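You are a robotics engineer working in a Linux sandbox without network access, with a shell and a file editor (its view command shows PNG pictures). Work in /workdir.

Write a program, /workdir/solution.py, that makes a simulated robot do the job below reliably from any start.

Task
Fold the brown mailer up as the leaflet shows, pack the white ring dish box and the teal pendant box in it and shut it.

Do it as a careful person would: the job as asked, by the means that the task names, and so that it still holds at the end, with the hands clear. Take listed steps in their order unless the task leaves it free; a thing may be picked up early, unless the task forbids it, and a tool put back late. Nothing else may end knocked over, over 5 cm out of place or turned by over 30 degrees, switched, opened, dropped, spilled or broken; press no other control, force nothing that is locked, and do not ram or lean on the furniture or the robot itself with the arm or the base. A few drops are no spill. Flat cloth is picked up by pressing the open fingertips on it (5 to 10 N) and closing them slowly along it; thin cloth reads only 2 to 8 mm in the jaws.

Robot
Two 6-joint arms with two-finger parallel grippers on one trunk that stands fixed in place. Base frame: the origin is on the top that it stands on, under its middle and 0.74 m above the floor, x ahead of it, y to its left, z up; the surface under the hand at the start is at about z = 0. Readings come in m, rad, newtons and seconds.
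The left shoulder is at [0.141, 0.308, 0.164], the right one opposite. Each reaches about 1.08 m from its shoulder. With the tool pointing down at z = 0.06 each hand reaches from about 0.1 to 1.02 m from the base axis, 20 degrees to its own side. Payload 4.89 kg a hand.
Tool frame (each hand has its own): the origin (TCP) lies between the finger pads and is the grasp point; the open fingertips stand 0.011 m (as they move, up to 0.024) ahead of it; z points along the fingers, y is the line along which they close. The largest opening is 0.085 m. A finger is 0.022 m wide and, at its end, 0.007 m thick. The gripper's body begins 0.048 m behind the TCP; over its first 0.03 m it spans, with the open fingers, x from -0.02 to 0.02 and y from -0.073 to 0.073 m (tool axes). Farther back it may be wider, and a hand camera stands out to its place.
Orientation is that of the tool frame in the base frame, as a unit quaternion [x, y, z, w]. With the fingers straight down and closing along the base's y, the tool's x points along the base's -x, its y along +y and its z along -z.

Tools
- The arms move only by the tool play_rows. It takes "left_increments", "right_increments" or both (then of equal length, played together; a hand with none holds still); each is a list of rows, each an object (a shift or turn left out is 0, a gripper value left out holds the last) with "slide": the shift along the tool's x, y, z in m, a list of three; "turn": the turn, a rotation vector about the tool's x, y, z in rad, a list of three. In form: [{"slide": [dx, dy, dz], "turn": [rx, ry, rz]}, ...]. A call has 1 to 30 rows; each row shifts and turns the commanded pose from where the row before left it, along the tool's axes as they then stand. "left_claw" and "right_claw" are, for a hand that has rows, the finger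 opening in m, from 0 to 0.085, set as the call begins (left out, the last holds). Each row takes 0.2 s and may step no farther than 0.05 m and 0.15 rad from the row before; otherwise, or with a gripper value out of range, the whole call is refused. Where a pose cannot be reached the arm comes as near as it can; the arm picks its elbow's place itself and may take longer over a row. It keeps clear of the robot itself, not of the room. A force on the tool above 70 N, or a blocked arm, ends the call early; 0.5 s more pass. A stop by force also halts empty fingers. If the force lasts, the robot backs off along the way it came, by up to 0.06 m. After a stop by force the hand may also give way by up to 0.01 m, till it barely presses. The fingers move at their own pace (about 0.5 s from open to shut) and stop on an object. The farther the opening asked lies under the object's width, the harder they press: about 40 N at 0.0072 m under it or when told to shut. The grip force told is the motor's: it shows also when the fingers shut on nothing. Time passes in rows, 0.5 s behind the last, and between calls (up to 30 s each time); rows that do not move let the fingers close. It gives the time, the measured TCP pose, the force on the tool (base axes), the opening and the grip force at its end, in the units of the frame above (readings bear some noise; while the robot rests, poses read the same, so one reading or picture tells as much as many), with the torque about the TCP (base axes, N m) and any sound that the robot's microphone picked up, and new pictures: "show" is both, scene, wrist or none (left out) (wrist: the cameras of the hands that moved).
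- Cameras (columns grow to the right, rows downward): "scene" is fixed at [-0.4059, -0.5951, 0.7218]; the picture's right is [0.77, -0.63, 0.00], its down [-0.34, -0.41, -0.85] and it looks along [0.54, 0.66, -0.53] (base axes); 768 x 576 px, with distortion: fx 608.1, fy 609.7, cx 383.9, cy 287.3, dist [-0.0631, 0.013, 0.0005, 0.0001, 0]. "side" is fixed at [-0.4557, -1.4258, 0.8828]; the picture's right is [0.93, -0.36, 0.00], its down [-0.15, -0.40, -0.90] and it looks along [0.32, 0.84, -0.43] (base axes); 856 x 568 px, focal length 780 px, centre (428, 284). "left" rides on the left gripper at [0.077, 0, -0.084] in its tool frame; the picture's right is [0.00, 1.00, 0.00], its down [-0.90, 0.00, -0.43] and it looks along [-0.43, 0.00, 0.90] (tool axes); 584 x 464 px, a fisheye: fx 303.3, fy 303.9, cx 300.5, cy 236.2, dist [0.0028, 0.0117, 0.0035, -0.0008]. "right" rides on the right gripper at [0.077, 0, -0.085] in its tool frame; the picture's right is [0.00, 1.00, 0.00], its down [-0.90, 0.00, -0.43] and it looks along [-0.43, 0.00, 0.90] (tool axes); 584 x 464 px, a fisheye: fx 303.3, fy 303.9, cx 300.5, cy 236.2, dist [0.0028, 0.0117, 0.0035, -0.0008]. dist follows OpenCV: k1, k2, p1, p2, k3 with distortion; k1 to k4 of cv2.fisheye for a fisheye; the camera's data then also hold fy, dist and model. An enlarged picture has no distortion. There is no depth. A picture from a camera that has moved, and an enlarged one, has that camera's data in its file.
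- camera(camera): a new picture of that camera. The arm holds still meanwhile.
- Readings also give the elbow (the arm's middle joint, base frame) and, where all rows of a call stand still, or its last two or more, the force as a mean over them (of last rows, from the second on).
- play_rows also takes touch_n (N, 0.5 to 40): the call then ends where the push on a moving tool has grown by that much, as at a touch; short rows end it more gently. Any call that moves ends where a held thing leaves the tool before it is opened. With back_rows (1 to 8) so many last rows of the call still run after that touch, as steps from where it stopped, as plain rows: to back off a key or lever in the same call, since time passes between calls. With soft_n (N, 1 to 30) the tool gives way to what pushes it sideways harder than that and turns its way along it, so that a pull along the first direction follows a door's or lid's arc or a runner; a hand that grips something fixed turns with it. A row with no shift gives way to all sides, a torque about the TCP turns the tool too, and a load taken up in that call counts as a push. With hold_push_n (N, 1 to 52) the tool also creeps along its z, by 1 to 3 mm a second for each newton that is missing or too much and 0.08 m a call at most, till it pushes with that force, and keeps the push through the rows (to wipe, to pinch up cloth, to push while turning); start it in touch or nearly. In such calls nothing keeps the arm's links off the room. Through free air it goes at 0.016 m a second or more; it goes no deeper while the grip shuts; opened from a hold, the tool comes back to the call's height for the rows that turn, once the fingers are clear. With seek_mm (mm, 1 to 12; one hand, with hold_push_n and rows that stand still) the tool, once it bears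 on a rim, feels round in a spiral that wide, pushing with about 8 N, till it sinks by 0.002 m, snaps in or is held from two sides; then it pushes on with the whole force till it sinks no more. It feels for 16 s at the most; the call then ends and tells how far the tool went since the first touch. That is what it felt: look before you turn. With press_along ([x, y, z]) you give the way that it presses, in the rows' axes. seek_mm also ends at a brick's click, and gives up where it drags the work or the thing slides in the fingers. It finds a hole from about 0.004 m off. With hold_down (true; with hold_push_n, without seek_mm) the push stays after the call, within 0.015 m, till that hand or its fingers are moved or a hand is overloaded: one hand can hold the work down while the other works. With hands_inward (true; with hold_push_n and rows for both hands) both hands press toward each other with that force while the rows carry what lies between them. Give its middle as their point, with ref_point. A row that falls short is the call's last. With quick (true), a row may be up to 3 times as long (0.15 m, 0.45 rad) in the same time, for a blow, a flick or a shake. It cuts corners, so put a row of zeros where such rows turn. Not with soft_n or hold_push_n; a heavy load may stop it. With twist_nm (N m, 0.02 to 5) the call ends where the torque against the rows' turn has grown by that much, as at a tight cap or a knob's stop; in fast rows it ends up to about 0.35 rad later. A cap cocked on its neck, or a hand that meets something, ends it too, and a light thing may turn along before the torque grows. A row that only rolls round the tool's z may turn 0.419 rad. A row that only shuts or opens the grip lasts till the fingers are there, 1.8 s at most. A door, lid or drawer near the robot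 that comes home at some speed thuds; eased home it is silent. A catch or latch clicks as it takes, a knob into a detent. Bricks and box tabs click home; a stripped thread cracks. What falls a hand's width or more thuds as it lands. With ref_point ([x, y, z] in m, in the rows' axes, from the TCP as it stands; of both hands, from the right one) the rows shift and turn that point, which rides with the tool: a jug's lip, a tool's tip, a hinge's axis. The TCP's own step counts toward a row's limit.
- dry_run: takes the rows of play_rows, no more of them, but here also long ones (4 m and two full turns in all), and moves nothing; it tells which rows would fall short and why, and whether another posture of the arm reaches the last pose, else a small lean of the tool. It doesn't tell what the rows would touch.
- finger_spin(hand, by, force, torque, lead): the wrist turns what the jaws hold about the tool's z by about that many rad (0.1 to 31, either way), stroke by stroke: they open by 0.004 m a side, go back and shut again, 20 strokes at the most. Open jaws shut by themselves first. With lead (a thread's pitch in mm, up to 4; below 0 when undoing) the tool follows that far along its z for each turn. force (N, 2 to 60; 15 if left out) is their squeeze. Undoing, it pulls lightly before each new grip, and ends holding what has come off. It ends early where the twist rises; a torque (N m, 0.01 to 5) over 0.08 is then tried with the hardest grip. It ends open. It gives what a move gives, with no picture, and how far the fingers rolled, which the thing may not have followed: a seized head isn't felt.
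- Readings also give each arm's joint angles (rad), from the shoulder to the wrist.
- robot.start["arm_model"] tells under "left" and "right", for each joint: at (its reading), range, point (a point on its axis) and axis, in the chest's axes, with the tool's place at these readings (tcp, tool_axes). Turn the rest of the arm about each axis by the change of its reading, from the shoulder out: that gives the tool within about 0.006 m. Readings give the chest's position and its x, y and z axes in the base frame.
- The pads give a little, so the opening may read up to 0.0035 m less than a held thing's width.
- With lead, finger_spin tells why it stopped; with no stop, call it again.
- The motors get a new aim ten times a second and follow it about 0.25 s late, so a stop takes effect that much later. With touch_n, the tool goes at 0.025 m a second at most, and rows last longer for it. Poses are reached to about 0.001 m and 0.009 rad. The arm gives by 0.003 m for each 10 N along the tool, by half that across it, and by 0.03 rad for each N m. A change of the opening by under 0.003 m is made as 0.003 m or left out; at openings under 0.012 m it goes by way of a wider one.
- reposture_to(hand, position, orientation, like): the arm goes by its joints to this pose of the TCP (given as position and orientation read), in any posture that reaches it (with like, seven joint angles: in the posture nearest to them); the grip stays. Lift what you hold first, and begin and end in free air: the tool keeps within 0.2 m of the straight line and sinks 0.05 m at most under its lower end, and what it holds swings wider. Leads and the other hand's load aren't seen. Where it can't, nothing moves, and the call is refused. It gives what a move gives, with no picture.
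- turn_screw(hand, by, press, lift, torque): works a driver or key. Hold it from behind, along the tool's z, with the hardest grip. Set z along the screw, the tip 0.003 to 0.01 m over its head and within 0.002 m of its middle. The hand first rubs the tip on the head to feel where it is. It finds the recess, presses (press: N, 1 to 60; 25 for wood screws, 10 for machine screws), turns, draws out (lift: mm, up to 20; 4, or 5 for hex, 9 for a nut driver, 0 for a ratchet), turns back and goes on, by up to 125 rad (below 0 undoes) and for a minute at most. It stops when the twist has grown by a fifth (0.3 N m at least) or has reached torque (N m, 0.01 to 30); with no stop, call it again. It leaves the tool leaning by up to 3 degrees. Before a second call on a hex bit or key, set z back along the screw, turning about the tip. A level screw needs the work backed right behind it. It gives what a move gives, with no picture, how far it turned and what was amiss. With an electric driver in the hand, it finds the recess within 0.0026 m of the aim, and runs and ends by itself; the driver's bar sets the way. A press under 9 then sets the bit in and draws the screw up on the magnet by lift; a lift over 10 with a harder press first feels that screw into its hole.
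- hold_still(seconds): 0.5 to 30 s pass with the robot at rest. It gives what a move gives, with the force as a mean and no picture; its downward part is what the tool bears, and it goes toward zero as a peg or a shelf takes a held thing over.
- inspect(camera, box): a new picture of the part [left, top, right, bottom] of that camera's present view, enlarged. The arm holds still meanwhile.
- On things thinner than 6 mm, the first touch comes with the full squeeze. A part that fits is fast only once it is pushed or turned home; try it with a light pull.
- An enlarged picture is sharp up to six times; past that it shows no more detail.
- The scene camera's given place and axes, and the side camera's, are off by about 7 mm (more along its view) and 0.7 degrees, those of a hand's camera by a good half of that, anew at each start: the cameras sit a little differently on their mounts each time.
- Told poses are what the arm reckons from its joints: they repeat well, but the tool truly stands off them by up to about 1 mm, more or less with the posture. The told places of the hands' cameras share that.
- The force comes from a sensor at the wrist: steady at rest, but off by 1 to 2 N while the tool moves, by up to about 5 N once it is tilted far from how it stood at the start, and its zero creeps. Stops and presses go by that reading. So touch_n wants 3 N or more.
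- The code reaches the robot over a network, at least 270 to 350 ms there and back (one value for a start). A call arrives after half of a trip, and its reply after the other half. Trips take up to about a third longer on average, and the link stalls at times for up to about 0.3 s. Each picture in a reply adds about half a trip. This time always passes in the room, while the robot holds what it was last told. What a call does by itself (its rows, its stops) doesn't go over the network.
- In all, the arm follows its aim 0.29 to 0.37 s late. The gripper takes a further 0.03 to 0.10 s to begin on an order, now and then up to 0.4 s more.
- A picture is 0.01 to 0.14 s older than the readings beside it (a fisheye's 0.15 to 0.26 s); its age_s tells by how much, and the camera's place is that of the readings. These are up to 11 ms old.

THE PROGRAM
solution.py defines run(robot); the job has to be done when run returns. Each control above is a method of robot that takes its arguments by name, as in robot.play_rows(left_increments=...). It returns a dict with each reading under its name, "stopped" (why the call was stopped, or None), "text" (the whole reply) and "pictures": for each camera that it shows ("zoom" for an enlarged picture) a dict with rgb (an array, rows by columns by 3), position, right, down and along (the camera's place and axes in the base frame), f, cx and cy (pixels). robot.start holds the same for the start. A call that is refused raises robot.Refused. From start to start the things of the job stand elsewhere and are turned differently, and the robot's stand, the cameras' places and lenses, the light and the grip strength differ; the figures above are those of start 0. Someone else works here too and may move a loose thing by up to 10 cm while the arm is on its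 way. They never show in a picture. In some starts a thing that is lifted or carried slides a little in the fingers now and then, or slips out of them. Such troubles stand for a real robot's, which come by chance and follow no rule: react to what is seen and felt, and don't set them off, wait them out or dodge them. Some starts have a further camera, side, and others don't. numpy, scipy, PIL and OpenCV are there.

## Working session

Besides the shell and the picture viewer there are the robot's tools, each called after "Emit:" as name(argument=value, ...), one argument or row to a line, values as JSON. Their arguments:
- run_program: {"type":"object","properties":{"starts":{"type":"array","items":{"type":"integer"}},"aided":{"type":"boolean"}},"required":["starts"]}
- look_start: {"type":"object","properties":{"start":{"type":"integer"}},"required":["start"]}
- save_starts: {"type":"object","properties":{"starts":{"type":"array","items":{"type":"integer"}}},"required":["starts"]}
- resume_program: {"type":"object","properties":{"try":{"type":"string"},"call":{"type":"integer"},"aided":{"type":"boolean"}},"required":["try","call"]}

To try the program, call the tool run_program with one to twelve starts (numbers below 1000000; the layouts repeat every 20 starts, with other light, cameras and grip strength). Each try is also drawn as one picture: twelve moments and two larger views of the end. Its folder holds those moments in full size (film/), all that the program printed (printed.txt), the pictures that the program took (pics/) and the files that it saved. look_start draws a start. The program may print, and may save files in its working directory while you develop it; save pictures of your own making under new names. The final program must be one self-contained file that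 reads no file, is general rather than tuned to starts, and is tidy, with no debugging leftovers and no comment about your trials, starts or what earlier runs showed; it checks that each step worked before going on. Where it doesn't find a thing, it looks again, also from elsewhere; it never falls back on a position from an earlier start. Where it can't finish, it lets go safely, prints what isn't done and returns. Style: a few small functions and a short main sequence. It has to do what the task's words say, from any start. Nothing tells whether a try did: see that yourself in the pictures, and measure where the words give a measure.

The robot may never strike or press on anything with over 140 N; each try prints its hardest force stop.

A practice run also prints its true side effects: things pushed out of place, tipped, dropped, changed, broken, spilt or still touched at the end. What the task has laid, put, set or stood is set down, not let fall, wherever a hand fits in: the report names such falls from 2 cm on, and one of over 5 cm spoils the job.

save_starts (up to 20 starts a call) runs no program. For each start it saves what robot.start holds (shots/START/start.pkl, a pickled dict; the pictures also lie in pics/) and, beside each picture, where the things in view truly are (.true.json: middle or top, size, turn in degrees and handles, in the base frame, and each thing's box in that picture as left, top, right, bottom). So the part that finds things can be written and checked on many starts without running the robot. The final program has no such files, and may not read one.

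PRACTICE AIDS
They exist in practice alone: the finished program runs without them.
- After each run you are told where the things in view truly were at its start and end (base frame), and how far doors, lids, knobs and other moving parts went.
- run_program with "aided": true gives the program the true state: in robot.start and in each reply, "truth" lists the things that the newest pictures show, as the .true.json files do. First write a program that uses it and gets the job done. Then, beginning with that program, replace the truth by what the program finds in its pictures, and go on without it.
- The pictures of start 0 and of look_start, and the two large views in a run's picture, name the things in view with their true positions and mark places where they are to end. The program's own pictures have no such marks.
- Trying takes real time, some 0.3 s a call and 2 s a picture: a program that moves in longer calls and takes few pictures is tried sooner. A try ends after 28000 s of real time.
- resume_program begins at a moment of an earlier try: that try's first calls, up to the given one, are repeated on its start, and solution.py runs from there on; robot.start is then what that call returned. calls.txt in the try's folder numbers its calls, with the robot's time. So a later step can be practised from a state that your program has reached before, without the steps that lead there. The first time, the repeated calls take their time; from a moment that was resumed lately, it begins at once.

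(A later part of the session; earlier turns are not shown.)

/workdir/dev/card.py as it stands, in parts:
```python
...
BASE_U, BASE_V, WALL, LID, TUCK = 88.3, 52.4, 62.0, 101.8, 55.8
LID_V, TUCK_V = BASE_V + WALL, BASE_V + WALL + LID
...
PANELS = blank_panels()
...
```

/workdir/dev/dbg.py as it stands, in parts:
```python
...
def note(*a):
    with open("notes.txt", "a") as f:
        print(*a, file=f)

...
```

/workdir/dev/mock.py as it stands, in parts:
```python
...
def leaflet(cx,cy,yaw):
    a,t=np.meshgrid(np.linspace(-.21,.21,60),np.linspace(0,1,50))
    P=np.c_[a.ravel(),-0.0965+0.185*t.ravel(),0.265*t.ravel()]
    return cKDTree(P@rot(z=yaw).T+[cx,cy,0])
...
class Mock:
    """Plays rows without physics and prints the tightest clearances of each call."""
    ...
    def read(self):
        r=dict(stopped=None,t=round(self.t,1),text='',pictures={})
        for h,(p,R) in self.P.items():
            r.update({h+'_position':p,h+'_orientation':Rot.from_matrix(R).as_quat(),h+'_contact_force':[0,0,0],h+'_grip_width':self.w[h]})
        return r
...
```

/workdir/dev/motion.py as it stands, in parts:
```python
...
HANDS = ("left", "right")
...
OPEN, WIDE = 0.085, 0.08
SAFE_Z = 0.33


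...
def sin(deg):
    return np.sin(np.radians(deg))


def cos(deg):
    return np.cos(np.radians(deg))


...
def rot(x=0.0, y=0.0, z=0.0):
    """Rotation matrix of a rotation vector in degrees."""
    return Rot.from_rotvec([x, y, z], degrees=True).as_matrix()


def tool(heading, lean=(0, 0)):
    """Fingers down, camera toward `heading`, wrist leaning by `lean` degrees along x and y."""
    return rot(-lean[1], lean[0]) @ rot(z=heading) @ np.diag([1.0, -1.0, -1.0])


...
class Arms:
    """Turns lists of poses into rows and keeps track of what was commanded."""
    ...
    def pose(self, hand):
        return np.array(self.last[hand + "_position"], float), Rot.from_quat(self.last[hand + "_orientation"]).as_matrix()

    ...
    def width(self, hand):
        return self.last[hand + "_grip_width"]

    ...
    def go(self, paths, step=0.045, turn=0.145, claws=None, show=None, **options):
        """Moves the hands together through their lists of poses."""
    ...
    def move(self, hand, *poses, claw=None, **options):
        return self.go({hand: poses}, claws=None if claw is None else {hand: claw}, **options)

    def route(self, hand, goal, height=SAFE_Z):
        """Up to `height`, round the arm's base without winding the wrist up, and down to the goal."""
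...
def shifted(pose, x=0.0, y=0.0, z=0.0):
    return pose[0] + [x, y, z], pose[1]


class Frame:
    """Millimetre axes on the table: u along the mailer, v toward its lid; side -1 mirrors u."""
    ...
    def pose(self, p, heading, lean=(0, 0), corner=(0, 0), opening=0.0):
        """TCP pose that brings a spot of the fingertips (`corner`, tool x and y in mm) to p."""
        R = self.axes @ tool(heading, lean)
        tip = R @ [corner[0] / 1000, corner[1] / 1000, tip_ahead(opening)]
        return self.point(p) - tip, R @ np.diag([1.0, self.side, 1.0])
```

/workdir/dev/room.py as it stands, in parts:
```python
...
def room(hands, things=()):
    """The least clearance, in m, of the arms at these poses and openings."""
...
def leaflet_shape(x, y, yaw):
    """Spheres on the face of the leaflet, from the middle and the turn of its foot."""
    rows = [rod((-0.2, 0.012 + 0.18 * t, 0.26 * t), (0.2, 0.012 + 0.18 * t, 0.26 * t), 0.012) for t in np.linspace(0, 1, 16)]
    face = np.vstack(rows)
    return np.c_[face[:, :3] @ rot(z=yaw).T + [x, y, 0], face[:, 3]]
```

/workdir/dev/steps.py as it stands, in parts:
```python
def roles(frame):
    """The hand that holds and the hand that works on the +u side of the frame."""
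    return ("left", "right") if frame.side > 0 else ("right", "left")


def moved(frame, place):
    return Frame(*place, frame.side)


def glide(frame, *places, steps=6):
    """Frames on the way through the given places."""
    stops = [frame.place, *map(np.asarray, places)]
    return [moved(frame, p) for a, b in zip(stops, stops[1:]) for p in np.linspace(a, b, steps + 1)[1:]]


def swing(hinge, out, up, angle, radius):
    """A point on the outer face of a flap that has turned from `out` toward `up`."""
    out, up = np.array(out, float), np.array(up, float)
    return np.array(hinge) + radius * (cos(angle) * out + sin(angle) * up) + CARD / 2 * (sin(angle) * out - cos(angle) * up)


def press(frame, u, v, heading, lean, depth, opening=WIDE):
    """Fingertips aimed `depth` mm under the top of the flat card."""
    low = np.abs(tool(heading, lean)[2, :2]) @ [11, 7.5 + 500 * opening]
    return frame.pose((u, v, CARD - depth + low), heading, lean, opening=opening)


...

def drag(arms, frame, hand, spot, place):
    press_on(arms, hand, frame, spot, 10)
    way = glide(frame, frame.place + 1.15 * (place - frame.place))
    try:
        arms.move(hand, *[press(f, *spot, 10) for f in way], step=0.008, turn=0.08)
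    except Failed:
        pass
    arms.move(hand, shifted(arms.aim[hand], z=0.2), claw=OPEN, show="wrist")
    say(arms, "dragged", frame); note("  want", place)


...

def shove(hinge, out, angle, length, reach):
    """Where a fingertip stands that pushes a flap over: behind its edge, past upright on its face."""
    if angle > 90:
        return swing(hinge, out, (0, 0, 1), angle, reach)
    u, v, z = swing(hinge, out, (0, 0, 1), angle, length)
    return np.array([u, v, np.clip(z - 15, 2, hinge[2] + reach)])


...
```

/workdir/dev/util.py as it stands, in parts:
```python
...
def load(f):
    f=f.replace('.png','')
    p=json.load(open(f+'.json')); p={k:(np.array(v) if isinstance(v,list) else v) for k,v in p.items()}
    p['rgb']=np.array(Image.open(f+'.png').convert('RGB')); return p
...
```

```bash
cd /workdir && cat dev/mock.py dev/m1.py dev/m4.py dev/lg.py
```

```text
"""Offline clearance model."""
import numpy as np, cv2, pickle
from scipy.spatial import cKDTree
from scipy.spatial.distance import cdist
from PIL import Image
exec(open('/workdir/dev/motion.py').read())
exec(open('/workdir/dev/card.py').read())
np.set_printoptions(precision=3, suppress=True, linewidth=200)
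Z=np.array([0,0,1.])
def arm_points(hand,p,R):
    s=1 if hand=='right' else -1
    b=np.r_[ARM_BASE[hand],0.164]
    W=p-0.242*R[:,2]; d=(W-b)[:2]; r=np.hypot(*d)
    az=bearing(d)-s*np.degrees(np.arcsin(min(1,0.134/r)))
    f=np.array([cos(az),sin(az),0]); n=s*np.array([-sin(az),cos(az),0])
    a=-s*np.cross(n,R[:,2]); a/=np.linalg.norm(a)
    V=W-0.1*a; U=V-0.127*n
    x,z=(U-b)@f,(U-b)[2]; D=np.hypot(x,z)
    e=np.arctan2(z,x)+np.arccos(np.clip((0.425**2+D*D-0.392**2)/(2*0.425*D),-1,1))
    E=b+0.425*(np.cos(e)*f+np.sin(e)*Z)
    q4=np.pi-np.arccos(np.clip((0.425**2+0.392**2-D*D)/(2*.425*.392),-1,1))
    q7=np.degrees(np.arctan2(R[:,1]@a,-R[:,0]@a))
    return dict(b=b,f=f,n=n,a=a,W=W,V=V,U=U,E=E,r=r,q7=q7,q4=q4,az=az,z=R[:,2])
def caps(hand,p,R):
    k=arm_points(hand,p,R); b,n,E,U,V,W,z,a=[k[x] for x in 'b n E U V W z a'.split()]
    return k,[('base',b-0.1*Z,b+0.02*Z,0.062),('shoulder',b+0.04*n,b+0.158*n,0.06),('upper',b+0.138*n,E+0.138*n,0.05),('elbow',E+0.027*n,E+0.147*n,0.058),
      ('fore',E+0.007*n,U,0.04),('w1',U-0.02*n,U+0.12*n,0.04),('w2',V-0.02*a,W,0.04),('w3',W-0.02*z,W+0.1*z,0.04)]
def spheres(cs):
    P=[];r=[];nm=[]
    for name,a,b,rad in cs:
        n=max(2,int(np.linalg.norm(np.array(a)-b)/0.015)); P.append(np.linspace(a,b,n)); r+=[rad]*n; nm+=[name]*n
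    return np.vstack(P),np.array(r),nm
def hull_pts(a,b,step=0.004):
    """lofted box between two rectangles (x0,x1,y0,y1,z)"""
    a,b=np.array(a,float)/1000,np.array(b,float)/1000; out=[]
    n=max(2,int(np.abs(a-b).max()/step)+1)
    for i,t in enumerate(np.linspace(0,1,n)):
        x0,x1,y0,y1,z=a+(b-a)*t
        xs=np.linspace(x0,x1,max(2,int(abs(x1-x0)/step)+1)); ys=np.linspace(y0,y1,max(2,int(abs(y1-y0)/step)+1))
        X,Y=np.meshgrid(xs,ys); m=np.ones(X.shape,bool)
        if 0<i<n-1: m[1:-1,1:-1]=False
        out.append(np.c_[X[m],Y[m],np.full(m.sum(),z)])
    return np.vstack(out)
_g={}
def gripper(w):
    w=round(w,3)
    if w in _g: return _g[w]
    t=tip_ahead(w)*1000; h=w*500
    th=np.arcsin(0.037/0.0575)-np.arcsin((w/2-0.0057)/0.0575)
    dy=30.6+31.5*np.cos(th)+3.75*np.sin(th); dz=54.9+31.5*np.sin(th)-3.75*np.cos(th)-138.6
    parts=[]
    for s in (1,-1):
        parts+=[('pad',hull_pts((-11,11,s*h,s*(h+7.5),t),(-11,11,s*h,s*(h+7.5),t-37.5),0.003)),
          ('follower',hull_pts((-7.5,7.5,s*(h+6),s*(h+12.5),t-6),(-13.5,13.5,s*(h+3),s*(h+31),t-50),0.003)),
          ('coupler',hull_pts((-13.5,13.5,s*(h+20),s*(h+31),t-50),(-13.5,13.5,s*(dy-6),s*(dy+6.5),dz))),
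          ('link',hull_pts((-19.5,19.5,s*(h+2),s*(h+13),t-55),(-19.5,19.5,s*7,s*19,-78))),
          ('driver',hull_pts((-13,13,s*(dy-6),s*(dy+6),dz),(-13,13,s*25,s*37,-90)))]
    parts+=[('body',hull_pts((-30,30,-37,37,-65),(-37.5,37.5,-37.5,37.5,-101),0.006)),
       ('cyl',np.array([[0.04*cos(a),0.04*sin(a),z] for a in range(0,360,10) for z in np.arange(-0.1,-0.3,-0.007)])),
       ('camera',hull_pts((65,98,-14,14,-84),(65,98,-14,14,-118),0.005)),('strut',hull_pts((70,80,-5,5,-105),(30,40,-5,5,-130),0.005)),
       ('back',hull_pts((-55,-30,-20,20,-84),(-55,-30,-20,20,-124),0.005))]
    _g[w]=np.vstack([p for _,p in parts]),np.array(sum([[n]*len(p) for n,p in parts],[]))
    return _g[w]
POLE=spheres([('pole',(0,0,0.1),(-0.17,0,0.9),0.02),('foot',(0,0,0.0),(0,0,0.05),0.05),('plate',(-0.1,0.02,0.09),(0.062,0.022,0.09),0.012),('plate',(-0.1,-0.02,0.09),(0.062,-0.022,0.09),0.012)])
def clear(poses,widths,leaf=None):
    out={};S={};G={}
    for h,(p,R) in poses.items():
        k,cs=caps(h,p,R); S[h]=spheres(cs); g,nm=gripper(widths[h]); G[h]=(p+g@R.T,np.zeros(len(g)),nm)
        out[h[0]+' reach']=(k['r']-0.19,''); out[h[0]+' q7']=((175-abs(k['q7']))/1000,''); out[h[0]+' elbow']=((2.785-k['q4'])*0.4,'')
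        d=dist(cat(G[h],spheres(cs[6:])),spheres(cs[:3])); out[h[0]+' self']=(d[0]-0.02,d[1])
        d=dist(cat(G[h],S[h]),POLE); out[h[0]+' pole']=(d[0]+0.005,d[1])
        if leaf is not None:
            P,r,nm=cat(G[h],S[h]); d=leaf.query(P)[0]-r; i=d.argmin(); out[h[0]+' leaf']=(d[i],nm[i])
    if len(poses)==2:
        d,i=cKDTree(G['left'][0]).query(G['right'][0][::2]); j=d.argmin()
        out['arms']=min(dist(cat(G['left'],S['left']),S['right']),dist(S['left'],G['right']),(d[j],G['left'][2][i[j]]+'/'+G['right'][2][2*j]))
    return out
def cat(a,b): return np.vstack([a[0],b[0]]),np.r_[a[1],b[1]],list(a[2])+list(b[2])
def dist(a,b):
    D=cdist(a[0],b[0])-a[1][:,None]-b[1]; i,j=np.unravel_index(D.argmin(),D.shape); return D[i,j],a[2][i]+'/'+b[2][j]
def leaflet(cx,cy,yaw):
    a,t=np.meshgrid(np.linspace(-.21,.21,60),np.linspace(0,1,50))
    P=np.c_[a.ravel(),-0.0965+0.185*t.ravel(),0.265*t.ravel()]
    return cKDTree(P@rot(z=yaw).T+[cx,cy,0])
def show(c,lim=0.04): return "  ".join(f"{k} {v[0]*1000:.0f} {v[1]}" for k,v in sorted(c.items(),key=lambda kv:kv[1][0]) if v[0]<lim)

class Mock:
    """Plays rows without physics and prints the tightest clearances of each call."""
    class Refused(Exception): pass
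    def __init__(self,poses,leaf=None,lim=0.02,verbose=True):
        self.P=dict(poses); self.w={h:OPEN for h in HANDS}; self.leaf=leaf; self.t=0; self.n=0; self.lim=lim; self.verbose=verbose; self.worst={}
        self.start=self.newest=self.read()
    def read(self):
        r=dict(stopped=None,t=round(self.t,1),text='',pictures={})
        for h,(p,R) in self.P.items():
            r.update({h+'_position':p,h+'_orientation':Rot.from_matrix(R).as_quat(),h+'_contact_force':[0,0,0],h+'_grip_width':self.w[h]})
        return r
    def hold_still(self,seconds): self.t+=seconds+.4; return self.read()
    def camera(self,camera): return self.read()
    def play_rows(self,**k):
        import traceback
        rows={h:k[h+'_increments'] for h in HANDS if h+'_increments' in k}; worst={}
        for h in rows: self.w[h]=k.get(h+'_claw',self.w[h])
        n=len(next(iter(rows.values()))); self.t+=0.2*n+0.95; self.n+=1
        for i in range(n):
            for h in rows:
                p,R=self.P[h]; r=rows[h][i]; self.P[h]=(p+R@r['slide'],R@Rot.from_rotvec(r['turn']).as_matrix())
            for key,v in clear(self.P,self.w,self.leaf).items():
                if key not in worst or v[0]<worst[key][0]: worst[key]=(v[0],f"{v[1]}@{i+1}/{n}")
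        where=[f"{f.name}:{f.lineno}" for f in traceback.extract_stack() if f.name not in('<module>','go','move','play_rows')]
        for key,v in worst.items():
            if key not in self.worst or v[0]<self.worst[key][0]: self.worst[key]=(v[0],v[1]+' '+where[-1])
        if self.verbose and show(worst,self.lim): print(f"  t={self.t:.0f}",'>'.join(where[-2:]),'|',show(worst,self.lim))
        return self.read()

_pp={}
for n,(par,out,cr,ol) in PANELS.items():
    ol=np.array(ol,'f'); g=np.array([(u,v) for u in np.arange(ol[:,0].min(),ol[:,0].max(),3.) for v in np.arange(ol[:,1].min(),ol[:,1].max(),3.) if cv2.pointPolygonTest(ol,(float(u),float(v)),False)>0])
    e=np.vstack([np.linspace(a,b,max(2,int(np.linalg.norm(a-b)/2))) for a,b in zip(ol,np.roll(ol,1,0))])
    g=np.vstack([g,e]); _pp[n]=np.c_[g,np.full(len(g),1.5)]
def card_pts(fr,ang):
    return {n:fr.point(_pp[n]@R.T+t) for n,(R,t) in fold(ang).items()}
def card_clear(fr,ang,hand,pose,w,lim=8,skip=()):
    g,nm=gripper(w); P=pose[0]+g@pose[1].T; T=cKDTree(P); S=spheres(caps(hand,*pose)[1]); out={}
    for n,Q in card_pts(fr,ang).items():
        if n in skip: continue
        d,i=T.query(Q); j=d.argmin(); best=(d[j]*1000-1.5,nm[i[j]],Q[j])
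        D=cdist(Q[::7],S[0])-S[1]; a,b=np.unravel_index(D.argmin(),D.shape)
        if D[a,b]*1000-1.5<best[0] and Q[7*a][2]>0.004: best=(D[a,b]*1000-1.5,S[2][b],Q[7*a])
        if best[0]<lim: out[n]=(round(best[0],1),str(best[1]),np.round((best[2]-fr.origin)@fr.axes*1000).astype(int).tolist())
    return out
def draw(fr,ang,hands,f='/workdir/tmp/a.png',views=((0,0),(90,0),(0,90),(35,30)),sc=1.1,size=(620,520),ret=False):
    ims=[]
    P=[];C=[]
    for k,(n,Q) in enumerate(card_pts(fr,ang).items()): P.append(Q); C.append(np.tile([170+40*(k%3),130+25*(k%4),70+30*(k%2)],(len(Q),1)))
    for h,(pose,w) in hands.items():
        g=pose[0]+gripper(w)[0]@pose[1].T; P.append(g); C.append(np.tile([90,160,255] if h=='left' else [90,255,120],(len(g),1)))
    P=(np.vstack(P)-fr.origin)@fr.axes*1000; C=np.vstack(C)
    for az,el in views:
        r=np.array([cos(az),sin(az),0]); fw=np.array([-sin(az)*cos(el),cos(az)*cos(el),-sin(el)]); up=np.cross(r,fw)
        d=P@fw; o=np.argsort(-d); im=np.zeros((size[1],size[0],3),'uint8')
        x=(size[0]/2+sc*P@r).astype(int); y=(size[1]*(0.92-0.42*sin(el))-sc*P@up).astype(int); sh=np.clip(0.8-d/500,0.35,1.1)
        for i in o: cv2.circle(im,(int(x[i]),int(y[i])),2,np.clip(C[i]*sh[i],0,255).tolist(),-1)
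        ims.append(im)
    if ret: return ims
    Image.fromarray(np.vstack([np.hstack(ims[i:i+2]) for i in range(0,len(ims),2)])).save(f)
import sys; sys.path.insert(0,'/workdir/dev')
from mock import *
exec(open('/workdir/dev/room.py').read())
exec(open('/workdir/dev/steps.py').read())
say=note=lambda *a,**k:None
LAY=pickle.load(open('/workdir/dev/layouts.pkl','rb'))
def setup(s,**k):
    L=LAY[s]; m=L['brown mailer']; lf=L.get('mailer leaflet')
    rb=Mock({'left':(np.array([0.33,0.25,0.36]),tool(150)),'right':(np.array([0.33,-0.25,0.36]),tool(-150))},leaflet(*lf['centre'][:2],lf['yaw']) if lf else None,**k)
    return Arms(rb),Frame(*m['centre'][:2],m['yaw'],1 if m['centre'][1]>0 else -1)
if __name__=='__main__':
    for s,first in ((0,(-0.02,0.145,-90)),(19,(0.1,0.145,-90)),(12,(0.03,0.145,-90)),(13,(0.24,-0.09,0))):
        print(s); arms,fr=setup(s,lim=0.015)
        it=iter([fr,moved(fr,first)]); locate=lambda *a:next(it)
        fr=bring(arms,np.array(first),fr.side); fr=raise_lid(arms,fr,(0.2,0.11*fr.side,-90),(0.21,-0.06*fr.side,-90)); lift_front(arms,fr); overfold_walls(arms,fr)
from m1 import *
import itertools,time
def plans(frame,flap):
    out=PANELS[flap][1][1]; crease=PANELS[flap][2]*out; L=TUCK if flap=='tuck' else WALL
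    for side,u,lean,hl,hd in itertools.product((1,-1),(-34,0,34) if flap=='tuck' else (-50,-25,25,50),(7,20),((0,22),(-18,14),(18,14),(-28,0),(28,0)),(0,180)):
        f=Frame(*frame.place,side); H,W=roles(f)
        hp=press(f,u,crease-out*92,-90*out,(hl[0],-out*hl[1]),0,0)
        edge=lambda a,r:f.pose(swing((u,crease,1.2),(0,out,0),(0,0,1),a,r),hd,(0,out*lean),(0,-25*out*cos(hd)),0.05)
        yield (side,u,lean,hl,hd),[{H:(hp,0),W:(edge(a,r),0.05)} for a,r in ((0,L+6),(52,L-6))]
for s in range(20):
    L=LAY[s]; m=L['brown mailer']; lf=L.get('mailer leaflet'); fr=Frame(*m['centre'][:2],m['yaw'])
    th=[leaflet_shape(*(np.array(lf['centre'])+rot(z=lf['yaw'])@[0,-0.0965,0])[:2],lf['yaw'])] if lf else []
    t=time.time();o=[]
    for flap in ('tuck','front'):
        R=sorted([(round(1000*min(room(m,th) for m in ms)),k) for k,ms in plans(fr,flap)],reverse=True)
        o+=[max(r for r in R if r[1][0]==sd) for sd in (1,-1)]
    print(s,*[x for x in o if x[0]>0],round(time.time()-t,1))
import sys; sys.path.insert(0,'/workdir/dev')
from mock import *
L=pickle.load(open(f'/workdir/runs/{sys.argv[1]}/log.pkl','rb')); h=sys.argv[2]
for n in map(int,sys.argv[3:]):
  r=L[n]['r']; p,R=L[n]['aim'][h]; print(n,((np.array(r[h+'_position'])-p)*1000).round(1),Rot.from_matrix(Rot.from_quat(r[h+'_orientation']).as_matrix()@R.T).as_rotvec(degrees=True).round(1),r[h+'_contact_force'],r[h+'_moment'],r[h+'_grip_width'],r[h+'_gripper_force'])
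```

View /workdir/start0/pics/000_scene.png

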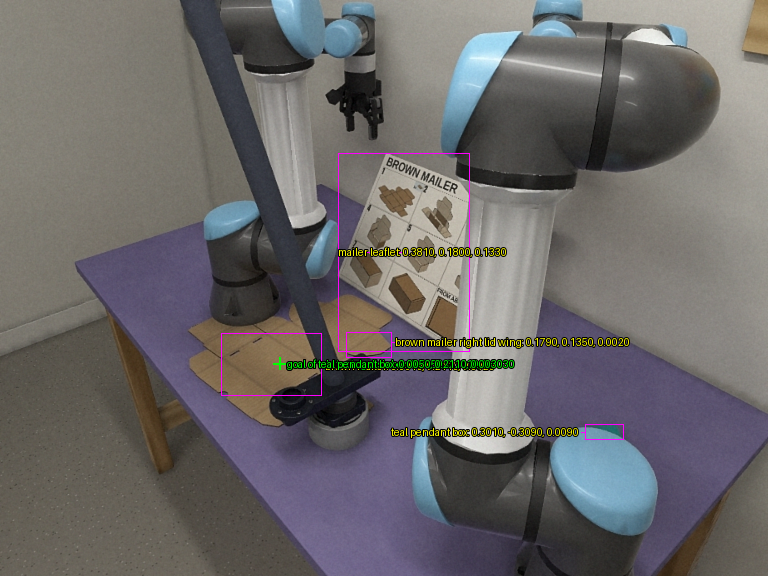

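View /workdir/start0/pics/000_side.png

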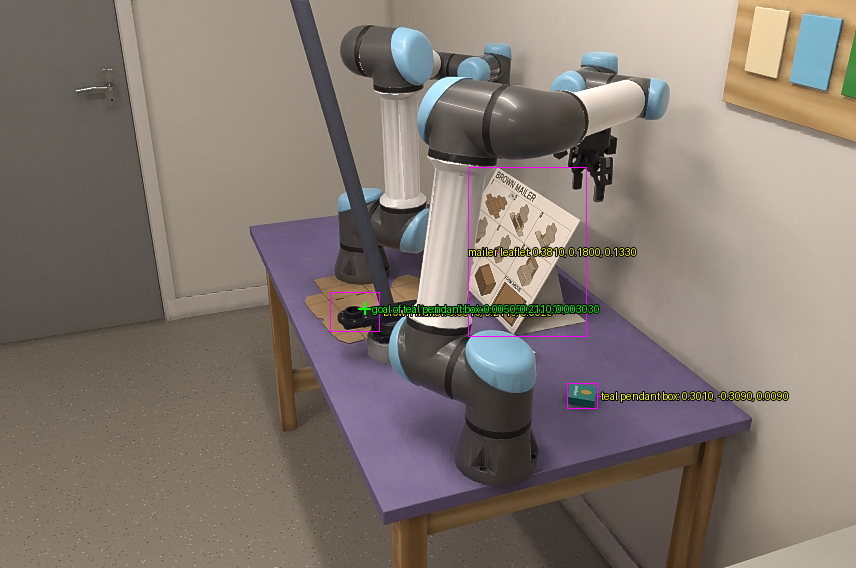

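```bash
cd /workdir && ls runs shots/0 shots/0/pics tmp | head -120 && cat tile.py && python3 -c "
import pickle,numpy as np
L=pickle.load(open('dev/layouts.pkl','rb'))
for s in range(20):
    d=L[s]
    print(s, *[f\"{k.split()[0] if not k.startswith('mailer') else 'leaf'}:({v['centre'][0]:.3f},{v['centre'][1]:.3f},{v['yaw']:.0f})\" for k,v in d.items() if k in ('brown mailer','mailer leaflet','white ring dish box','teal pendant box')], [k for k in d if not k.startswith(('brown','mailer','white ring','teal pend'))])
"
```

```text
runs:
002_start16
003_start19
004_start19
005_start19
006_start19
007_start19
008_start19
009_start19
010_start19
011_start0
011_start12
011_start13
012_start0
012_start13
012_start3
013_start9
014_start9
015_start9
016_start13
016_start15
016_start19

shots/0:
pics
start.pkl

shots/0/pics:
000_left.json
000_left.png
000_left.true.json
000_right.json
000_right.png
000_right.true.json
000_scene.json
000_scene.png
000_scene.true.json
000_side.json
000_side.png
000_side.true.json

tmp:
a.png
g.py
scene0.png
scene1.png
side0.png
side1.png
import sys
from PIL import Image
def tile(files,out,cols=2,scale=1.0):
    ims=[Image.open(f).convert('RGB') for f in files]
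    if scale!=1: ims=[m.resize((int(m.width*scale),int(m.height*scale)),Image.LANCZOS) for m in ims]
    w=max(m.width for m in ims);h=max(m.height for m in ims)
    W=Image.new('RGB',(w*cols,h*((len(ims)+cols-1)//cols)))
    from PIL import ImageDraw
    d=ImageDraw.Draw(W)
    for i,m in enumerate(ims):
        W.paste(m,((i%cols)*w,(i//cols)*h)); d.text(((i%cols)*w+3,(i//cols)*h+3),files[i].split('/')[-1],fill=(255,255,0))
    W.save(out)
if __name__=='__main__':
    tile(sys.argv[4:],sys.argv[1],int(sys.argv[2]),float(sys.argv[3]))
0 brown:(0.001,0.211,-82) white:(0.228,-0.122,6) teal:(0.301,-0.309,-127) leaf:(0.381,0.180,-90) []
1 brown:(0.107,0.170,-126) white:(0.221,-0.137,-73) teal:(0.042,-0.185,106) leaf:(0.462,0.022,-95) []
2 brown:(0.085,0.219,-72) white:(0.385,-0.321,115) teal:(0.137,-0.196,88) leaf:(0.499,0.065,-82) []
3 brown:(0.115,0.229,-62) white:(0.032,-0.194,59) teal:(0.358,-0.012,-120) leaf:(0.495,0.316,-93) []
4 brown:(0.044,0.194,-98) white:(0.184,-0.086,-138) teal:(0.152,-0.259,124) leaf:(0.467,0.120,-79) []
5 brown:(0.113,0.191,-111) white:(0.218,-0.168,-153) teal:(0.179,-0.281,-60) leaf:(0.508,0.220,-99) []
6 brown:(0.042,0.173,-101) white:(0.327,-0.124,128) teal:(0.064,-0.136,58) leaf:(0.484,0.227,-96) []
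7 brown:(0.147,-0.157,90) white:(0.065,0.104,-21) teal:(0.217,0.274,43) []
8 brown:(0.242,-0.167,91) white:(0.100,0.116,164) teal:(0.237,0.143,-63) []
9 brown:(0.072,0.168,-104) white:(0.440,-0.160,83) teal:(0.201,-0.141,-114) leaf:(0.530,0.244,-82) []
10 brown:(0.255,-0.167,125) white:(0.219,0.303,-162) teal:(0.053,0.253,-48) []
11 brown:(0.062,0.203,-81) white:(0.254,-0.110,-175) teal:(0.198,-0.328,79) leaf:(0.496,0.142,-75) []
12 brown:(0.055,0.204,-58) white:(0.253,-0.147,117) teal:(0.017,-0.192,-16) leaf:(0.441,0.072,-86) []
13 brown:(0.174,-0.248,63) white:(0.001,0.235,-6) teal:(0.287,0.221,100) []
14 brown:(0.047,0.175,-95) white:(0.083,-0.263,-2) teal:(0.161,-0.094,-26) leaf:(0.416,0.256,-75) []
15 brown:(0.099,-0.203,-121) white:(0.153,-0.697,-24) teal:(0.295,-0.612,-174) leaf:(0.454,-0.239,-86) []
16 brown:(0.116,0.208,-75) white:(0.358,-0.023,103) teal:(0.153,-0.145,-168) leaf:(0.507,0.288,-86) []
17 brown:(0.243,-0.191,87) white:(0.138,0.108,-53) teal:(0.067,0.216,106) []
18 brown:(0.039,0.185,-73) white:(0.287,-0.287,-153) teal:(0.277,-0.028,-46) leaf:(0.502,0.249,-77) []
19 brown:(0.109,0.189,-107) white:(0.340,-0.127,-95) teal:(0.284,-0.259,1) leaf:(0.520,0.223,-77) []
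```

```bash
cd /workdir && python3 - <<'EOF'
s=open('dev/steps.py').read()
a=s.index('def drag(arms'); b=s.index('def shove(')
new='''def flap_ways(frame, flap):
    """Ways to hold the blank down and get the outer finger behind the edge of its tuck flap or front wall."""
    _, (_, out), crease, _ = PANELS[flap]
    length, spots = (TUCK, (-34, 0, 34)) if flap == "tuck" else (WALL, (-50, -25, 25, 50))
    leans = ((0, 22), (-18, 14), (18, 14), (-28, 0), (28, 0))
    for side, u, lean, away, heading in product((1, -1), spots, (7, 20), leans, (0, 180)):
        f, hinge = Frame(*frame.place, side), (u, out * crease, 1.2)
        spot = (u, out * (crease - 92), -90 * out, (away[0], -out * away[1]))
        arc = [(0, length + 7)] + [(a, length - 6) for a in range(0, 53, 4)]
        edge = [f.pose(swing(hinge, (0, out, 0), UP, *at), heading, (0, out * lean), (0, -25 * out * cos(heading)), 0.05) for at in arc]
        pinch = (np.add(hinge, (0, 27 * out * sin(lean), 27 * cos(lean))), heading, (0, out * lean))
        yield f, spot, edge, pinch


def best_way(frame, flap, goal, things):
    def margin(way):
        f, spot, edge, pinch = way
        holder, worker = roles(f)
        moments = [{holder: (press(f, *spot, 0, 0), 0), worker: (pose, 0.05)} for pose in (edge[0], edge[-1])]
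        moments += [{worker: (g.pose(*pinch), 0)} for g in glide(f, goal, steps=3)]
        return min(room(hands, things) for hands in moments)

    return max(((margin(way), way) for way in flap_ways(frame, flap)), key=lambda rated: rated[0])


def ready(hand):
    k = 1 if hand == "left" else -1
    return np.array([0.33, 0.25 * k, 0.38]), tool(150 * k)


def bend_and_drag(arms, way, goal):
    frame, spot, edge, pinch = way
    holder, worker = roles(frame)
    above = press(frame, *spot, -6, 0)
    arms.move(worker, *arms.route(worker, shifted(edge[0], z=0.012)), claw=0.05)
    arms.move(holder, *arms.route(holder, above), claw=0)
    arms.move(holder, press(frame, *spot, 10, 0), step=0.005, show="wrist")
    say(arms, "pressed", frame)
    arms.move(worker, *edge[:2], step=0.004)
    say(arms, "edge", frame)
    arms.move(worker, *edge[2:])
    say(arms, "arc", frame)
    arms.move(worker, *[frame.pose(*pinch)] * 3, claw=0)
    say(arms, "pinched", frame); note(arms.width(worker))
    arms.move(holder, *arms.route(holder, ready(holder)))
    arms.move(worker, *[f.pose(*pinch) for f in glide(frame, goal)], step=0.025, turn=0.1)
    arms.move(worker, arms.aim[worker], arms.aim[worker], shifted(arms.aim[worker], z=0.15), claw=0.05, show="wrist")
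    say(arms, "dragged", frame); note("  want", goal)
    arms.move(worker, *arms.route(worker, ready(worker)))


def raise_lid(arms, frame, mid, station):
    holder, worker = roles(frame)

    def pinch(f, angle):
        lean = angle / 14
        along = np.array([0, -sin(lean), cos(lean)])
        return f.pose(np.array([20, BASE_V, 1.5]) + (WALL + LID) * np.array([0, cos(angle), sin(angle)]) + 27 * along, 0, (0, -lean))

    def on_base(f, depth, lean=0):
        return press(f, 0, -35, 180, (0, -lean), depth, 0)

    astride = frame.pose((20, TUCK_V + 24, 22), 0, opening=0.06)
    arms.move(worker, *arms.route(worker, astride), claw=0.06, show="wrist")
    say(arms, "astride", frame)
    arms.move(worker, pinch(frame, 0), step=0.008, claw=0)
    say(arms, "pinched", frame); note(arms.width(worker))
    if abs(frame.place[2] + 90) < 45:
        frame = moved(frame, frame.place + [0.06, 0, 0])
        arms.move(worker, pinch(frame, 0))
    arms.move(holder, *arms.route(holder, on_base(frame, -15)), on_base(frame, -3), on_base(frame, 1), claw=0)
    say(arms, "on base", frame)
    way = glide(frame, (mid[0] - 0.03, frame.place[1], mid[2]), steps=8) + [moved(frame, mid)]
    arms.go({worker: [pinch(f, a) for f, a in zip(way, (8, 16, 23, 30, 36, 42, 47, 52, 57))], holder: [on_base(f, 1) for f in way]}, step=0.025)
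    frame = way[-1]
    say(arms, "half", frame)
    arms.move(holder, on_base(frame, 1, 12), on_base(frame, 1, 25), on_base(frame, 7, 25))
    arms.move(worker, *[pinch(frame, a) for a in range(65, 111, 9)], show="wrist")
    say(arms, "raised", frame)
    arms.move(worker, *[pinch(frame, a) for a in range(100, 54, -9)])
    arms.move(holder, on_base(frame, -15, 25), shifted(on_base(frame, -60), y=0.01 * frame.side))
    say(arms, "off", frame)
    frame = moved(frame, station)
    arms.move(worker, pinch(frame, 55), step=0.025)
    say(arms, "station", frame)
    arms.move(worker, pinch(frame, 55), pinch(frame, 55), shifted(pinch(frame, 55), z=0.12), claw=0.04, show="wrist")
    say(arms, "released", frame)
    return frame


'''
open('dev/steps.py','w').write(s[:a]+new+s[b:])
m=open('dev/motion.py').read()
m=m.replace("import numpy as np\nimport cv2","from itertools import product\n\nimport cv2\nimport numpy as np").replace("SAFE_Z = 0.33","SAFE_Z = 0.33\nUP = (0, 0, 1)")
open('dev/motion.py','w').write(m)
EOF
cat > dev/m1.py <<'EOF'
import sys; sys.path.insert(0,'/workdir/dev')
from mock import *
exec(open('/workdir/dev/room.py').read())
exec(open('/workdir/dev/steps.py').read())
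say=note=snap=lambda *a,**k:None
LAY=pickle.load(open('/workdir/dev/layouts.pkl','rb'))
def setup(s,**k):
    L=LAY[s]; m=L['brown mailer']; lf=L.get('mailer leaflet')
    rb=Mock({h:ready(h) for h in HANDS},leaflet(*lf['centre'][:2],lf['yaw']) if lf else None,**k)
    foot=(*(np.array(lf['centre'])+rot(z=lf['yaw'])@[0,-0.0965,0])[:2],lf['yaw']) if lf else None
    return Arms(rb),Frame(*m['centre'][:2],m['yaw'],1 if m['centre'][1]>0 else -1),foot
def first_place(fr,foot):
    if foot is None: return np.array((0.24,-0.09,0))
    y=0.145*fr.side
    x=min(foot[0]+(yy-foot[1])/np.tan(np.radians(foot[2])) for yy in (y-0.06,y+0.06))
    return np.array((min(x-0.31,0.1),y,-90))
if __name__=='__main__':
    for s in map(int,sys.argv[1:]):
        arms,fr,foot=setup(s,lim=0.012); th=[leaflet_shape(*foot)] if foot else []
        first=first_place(fr,foot)
        W={f:best_way(fr,f,first,th) for f in ('front','tuck')}
        a=max(W,key=lambda f:W[f][0]); b='tuck' if a=='front' else 'front'
        w2=best_way(moved(fr,first),b,first,th)
        print(s,first,a,round(W[a][0]*1000),roles(W[a][1][0])[1],'|',b,round(w2[0]*1000),roles(w2[1][0])[1])
        bend_and_drag(arms,W[a][1],first); bend_and_drag(arms,w2[1],first)
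        fr=raise_lid(arms,moved(fr,first),(0.2,0.11*fr.side,-90),(0.21,-0.06*fr.side,-90))
EOF
(python3 dev/m1.py 0 1 2 3 4 5 6 7 8 9 > tmp/o1.txt &  python3 dev/m1.py 10 11 12 13 14 15 16 17 18 19 > tmp/o2.txt; wait); cat tmp/o1.txt tmp/o2.txt | cut -c1-170
```

```text
0 [ -0.026   0.145 -90.   ] front 49 left | tuck 12 right
  t=12 bend_and_drag:72 | arms 4 w1/back@24/28
  t=27 bend_and_drag:81 | arms -23 w1/back@4/28
  t=44 bend_and_drag:72 | arms 4 pad/cyl@5/16
  t=58 bend_and_drag:81 | arms -5 pad/w3@10/16
  t=78 raise_lid:107 | arms 1 pad/cyl@4/19
1 [  0.061   0.145 -90.   ] tuck 27 right | front 45 left
  t=69 raise_lid:100 | arms 10 coupler/back@11/18
2 [  0.072   0.145 -90.   ] front 42 left | tuck 24 right
  t=27 bend_and_drag:81 | arms 3 w1/coupler@5/30
3 [  0.076   0.145 -90.   ] front 41 left | tuck 16 right
  t=27 bend_and_drag:81 | arms 6 w1/coupler@4/30
  t=40 bend_and_drag:71 | arms -18 body/w3@12/19
  t=56 bend_and_drag:81 | arms 9 back/w2@4/13
  t=61 bend_and_drag:83 | arms -20 coupler/w2@6/6
  t=65 bend_and_drag:85 | arms -27 coupler/w3@2/15
4 [  0.042   0.145 -90.   ] front 47 left | tuck 27 right
5 [  0.079   0.145 -90.   ] tuck 6 right | front 38 left
  t=10 bend_and_drag:73 | l elbow 7 @4/4
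  t=12 bend_and_drag:75 | l elbow 7 @1/7  r leaf 10 follower@3/7
  t=16 bend_and_drag:77 | l elbow 7 @1/13
  t=17 bend_and_drag:79 | l elbow 7 @1/3
  t=68 raise_lid:100 | arms 10 coupler/back@11/18
6 [  0.062   0.145 -90.   ] front 45 left | tuck 21 right
  t=39 bend_and_drag:71 | arms -19 body/w2@14/19
  t=56 bend_and_drag:81 | arms 1 follower/cyl@11/14
  t=60 bend_and_drag:83 | arms -29 coupler/w2@6/6
  t=64 bend_and_drag:85 | arms -29 coupler/w3@1/15
7 [ 0.24 -0.09  0.  ] front 46 left | tuck 32 left
  t=6 bend_and_drag:71 | arms -39 w3/coupler@18/24
  t=29 bend_and_drag:83 | arms 3 cyl/camera@6/6
  t=33 bend_and_drag:85 | arms -31 w3/w2@3/15
8 [ 0.24 -0.09  0.  ] front 46 left | tuck 32 left
  t=6 bend_and_drag:71 | arms 12 camera/back@16/24
  t=29 bend_and_drag:83 | arms -15 w3/body@6/6
  t=33 bend_and_drag:85 | arms -33 w3/w2@3/15
9 [  0.1     0.145 -90.   ] tuck 42 right | front 38 left
10 [ 0.24 -0.09  0.  ] front 38 left | tuck 32 left
  t=7 bend_and_drag:71 | l q7 -2 @25/30
  t=9 bend_and_drag:71 | l q7 11 @1/4
  t=12 bend_and_drag:72 | l q7 11 @1/14
  t=14 bend_and_drag:73 | l q7 11 @1/4
  t=17 bend_and_drag:75 | l q7 10 @7/7
  t=20 bend_and_drag:77 | l q7 8 @13/13
  t=22 bend_and_drag:79 | l q7 7 @1/3
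  t=25 bend_and_drag:81 | l q7 7 @1/14
  t=33 bend_and_drag:83 | arms -35 w3/body@6/6
  t=37 bend_and_drag:85 | arms -40 w3/w3@3/15
11 [  0.069   0.145 -90.   ] front 43 left | tuck 32 right
  t=27 bend_and_drag:81 | arms 8 w1/coupler@5/28
12 [  0.025   0.145 -90.   ] front 36 left | tuck 18 right
  t=12 bend_and_drag:72 | arms -13 w1/back@28/30
  t=29 bend_and_drag:81 | arms -30 w1/body@4/30
  t=60 bend_and_drag:81 | arms 5 follower/cyl@10/14
13 [ 0.24 -0.09  0.  ] front 34 right | tuck 32 left
  t=28 bend_and_drag:82 | r q7 -2 @11/12
  t=30 bend_and_drag:83 | r q7 6 @1/6
  t=36 bend_and_drag:85 | r q7 6 @1/24
14 [  0.02    0.145 -90.   ] front 50 left | tuck 32 right
  t=56 bend_and_drag:81 | arms 2 follower/cyl@10/14
15 [  0.036  -0.145 -90.   ] front 46 right | tuck 18 right
  t=11 bend_and_drag:72 | arms -3 back/w1@26/30
  t=27 bend_and_drag:81 | arms -18 follower/w1@6/30
  t=58 bend_and_drag:81 | arms -8 coupler/w2@5/19
  t=71 raise_lid:100 | arms 10 back/coupler@11/18
16 [  0.1     0.145 -90.   ] front 39 left | tuck 23 right
  t=67 bend_and_drag:85 | arms 1 coupler/camera@3/20
17 [ 0.24 -0.09  0.  ] front 46 left | tuck 32 left
  t=6 bend_and_drag:71 | arms 9 camera/body@17/24
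  t=29 bend_and_drag:83 | arms -35 w3/body@6/6
  t=33 bend_and_drag:85 | arms -40 w3/w3@3/15
18 [  0.1     0.145 -90.   ] tuck 42 right | front 38 left
  t=5 bend_and_drag:71 | arms -67 w3/w2@14/21
  t=23 bend_and_drag:81 | arms 3 pad/w2@12/16
19 [  0.1     0.145 -90.   ] tuck 52 left | front 38 left
  t=9 bend_and_drag:72 | arms -18 elbow/cyl@12/18
  t=23 bend_and_drag:81 | arms 2 elbow/cyl@7/18
```

View /workdir/tmp/side0.png

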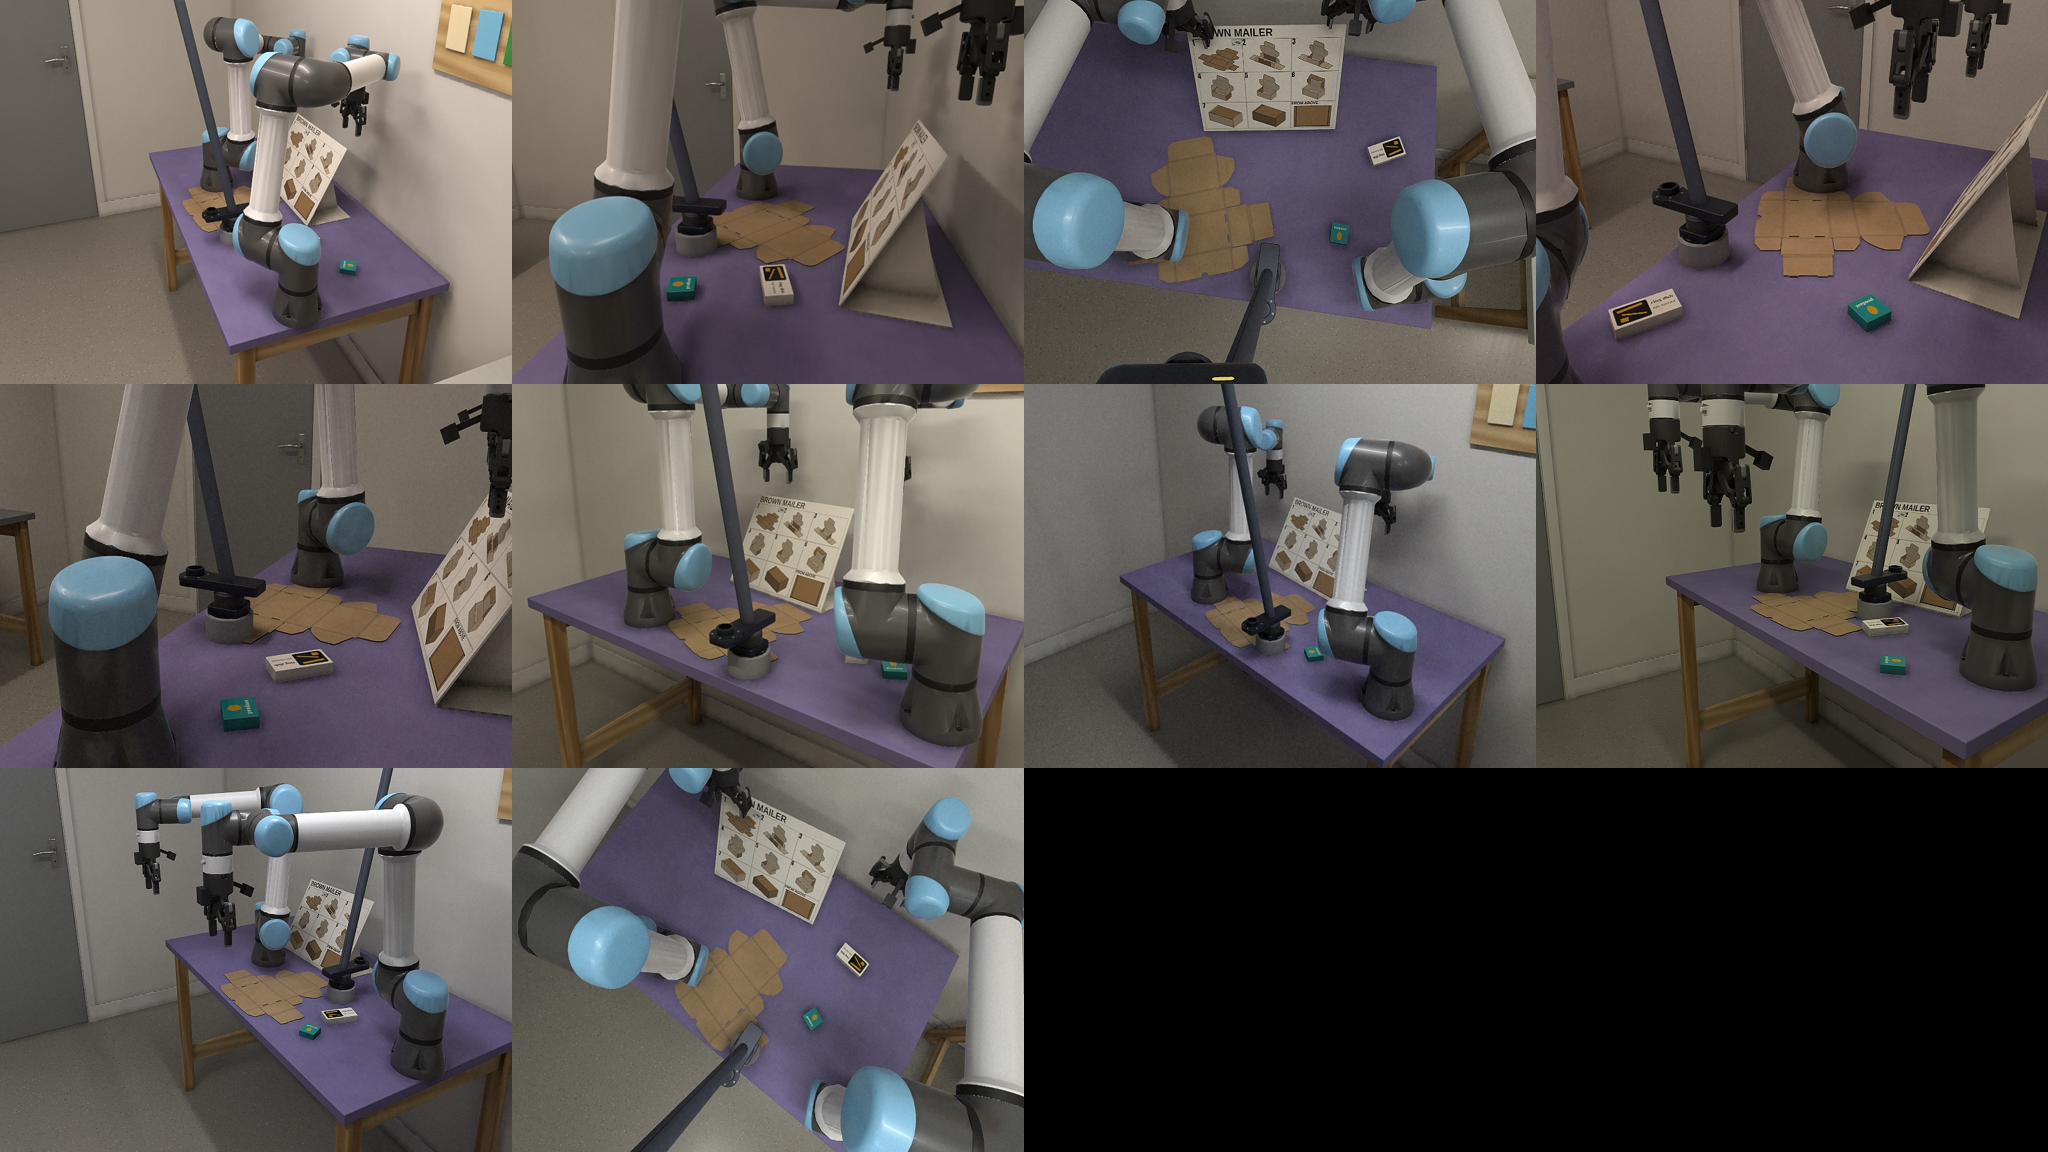

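```bash
cd /workdir && python3 -c "
import pickle,numpy as np
np.set_printoptions(precision=2,suppress=True)
for s in range(20):
    d=pickle.load(open(f'shots/{s}/start.pkl','rb'))
    print(s,np.array(d['left_position']),np.array(d['right_position']),list(d['pictures']),np.array(d['pictures']['scene']['position']))
print([(j['range']) for j in d['arm_model']['left']['joints']] if 'joints' in d['arm_model']['left'] else d['arm_model']['left'])
"
```

```text
0 [0.51 0.58 0.25] [0.47 0.01 0.32] ['scene', 'right', 'left', 'side'] [-0.41 -0.6   0.72]
1 [0.49 0.43 0.33] [ 0.55 -0.1   0.34] ['scene', 'right', 'left', 'side'] [-0.35 -0.35  0.78]
2 [0.49 0.27 0.26] [ 0.54 -0.14  0.31] ['scene', 'right', 'left', 'side'] [ 0.29 -0.76  0.68]
3 [0.41 0.48 0.29] [0.39 0.02 0.32] ['scene', 'right', 'left', 'side'] [-0.49 -0.44  0.65]
4 [0.48 0.61 0.3 ] [0.47 0.04 0.26] ['scene', 'right', 'left', 'side'] [-0.04 -0.19  1.13]
5 [0.55 0.31 0.32] [ 0.56 -0.08  0.32] ['scene', 'right', 'left', 'side'] [ 0.39 -0.7   0.61]
6 [0.56 0.56 0.25] [ 0.56 -0.01  0.24] ['scene', 'right', 'left', 'side'] [-0.3  -0.46  0.72]
7 [0.54 0.15 0.29] [ 0.5  -0.26  0.33] ['scene', 'right', 'left', 'side'] [0.44 0.41 0.91]
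8 [0.54 0.15 0.34] [ 0.53 -0.47  0.33] ['scene', 'right', 'left', 'side'] [0.44 0.93 1.41]
9 [0.49 0.38 0.3 ] [ 0.55 -0.13  0.28] ['scene', 'right', 'left', 'side'] [ 0.24 -0.67  0.63]
10 [0.3  0.72 0.23] [ 0.6  -0.23  0.28] ['scene', 'right', 'left', 'side'] [0.76 0.97 0.74]
11 [0.6  0.41 0.34] [ 0.59 -0.06  0.3 ] ['scene', 'right', 'left', 'side'] [ 0.49 -1.3   0.37]
12 [0.3  0.78 0.31] [0.38 0.07 0.24] ['scene', 'right', 'left', 'side'] [-0.06 -0.32  1.  ]
13 [ 0.56 -0.01  0.33] [ 0.55 -0.43  0.27] ['scene', 'right', 'left', 'side'] [0.85 0.79 0.86]
14 [0.51 0.47 0.33] [ 0.47 -0.02  0.29] ['scene', 'right', 'left', 'side'] [ 0.44 -0.74  0.69]
15 [ 0.47 -0.05  0.29] [ 0.21 -0.92  0.33] ['scene', 'right', 'left', 'side'] [-0.35 -0.04  0.88]
16 [0.42 0.49 0.32] [0.47 0.07 0.28] ['scene', 'right', 'left', 'side'] [-0.1   0.01  0.83]
17 [0.62 0.03 0.28] [ 0.49 -0.35  0.33] ['scene', 'right', 'left', 'side'] [0.71 0.85 1.43]
18 [0.51 0.41 0.31] [ 0.56 -0.08  0.28] ['scene', 'right', 'left', 'side'] [ 0.51 -1.01  0.9 ]
19 [0.57 0.37 0.27] [ 0.55 -0.09  0.27] ['scene', 'right', 'left', 'side'] [ 0.5  -0.67  0.7 ]
{'at': [-0.17471, 0.03124, 0.0, 1.727, 1.7572, 1.57062, -0.17558], 'range': [[-2.96706, 2.96706], [-1.65806, 1.95477], [0.0, 0.0], [0.03491, 2.86234], [-1.15192, 4.76475], [-2.96706, 2.96706], [-3.05433, 3.05433]], 'point': [[0.06, 0.42, 0.0], [0.084, 0.2841, 0.0], [0.084, 0.2841, 0.0], [0.0743, 0.4154, 0.4248], [0.4536, 0.4823, 0.3518], [0.4756, 0.3573, 0.3518], [0.574, 0.3746, 0.2517]], 'axis': [[0.0, 0.0, -1.0], [-0.1738, 0.9848, 0.0], [0.0, 0.0, 0.0], [-0.1738, 0.9848, 0.0], [0.1738, -0.9848, 0.0], [0.9848, 0.1738, -0.0011], [0.001, 0.0004, 1.0]], 'slides': [False, False, False, False, False, False, False], 'tcp': [0.5739, 0.3746, 0.1096], 'tool_axes': [[-1.0, 0.0008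, 0.001], [0.0008, 1.0, -0.0004], [-0.001, -0.0004, -1.0]]}
```

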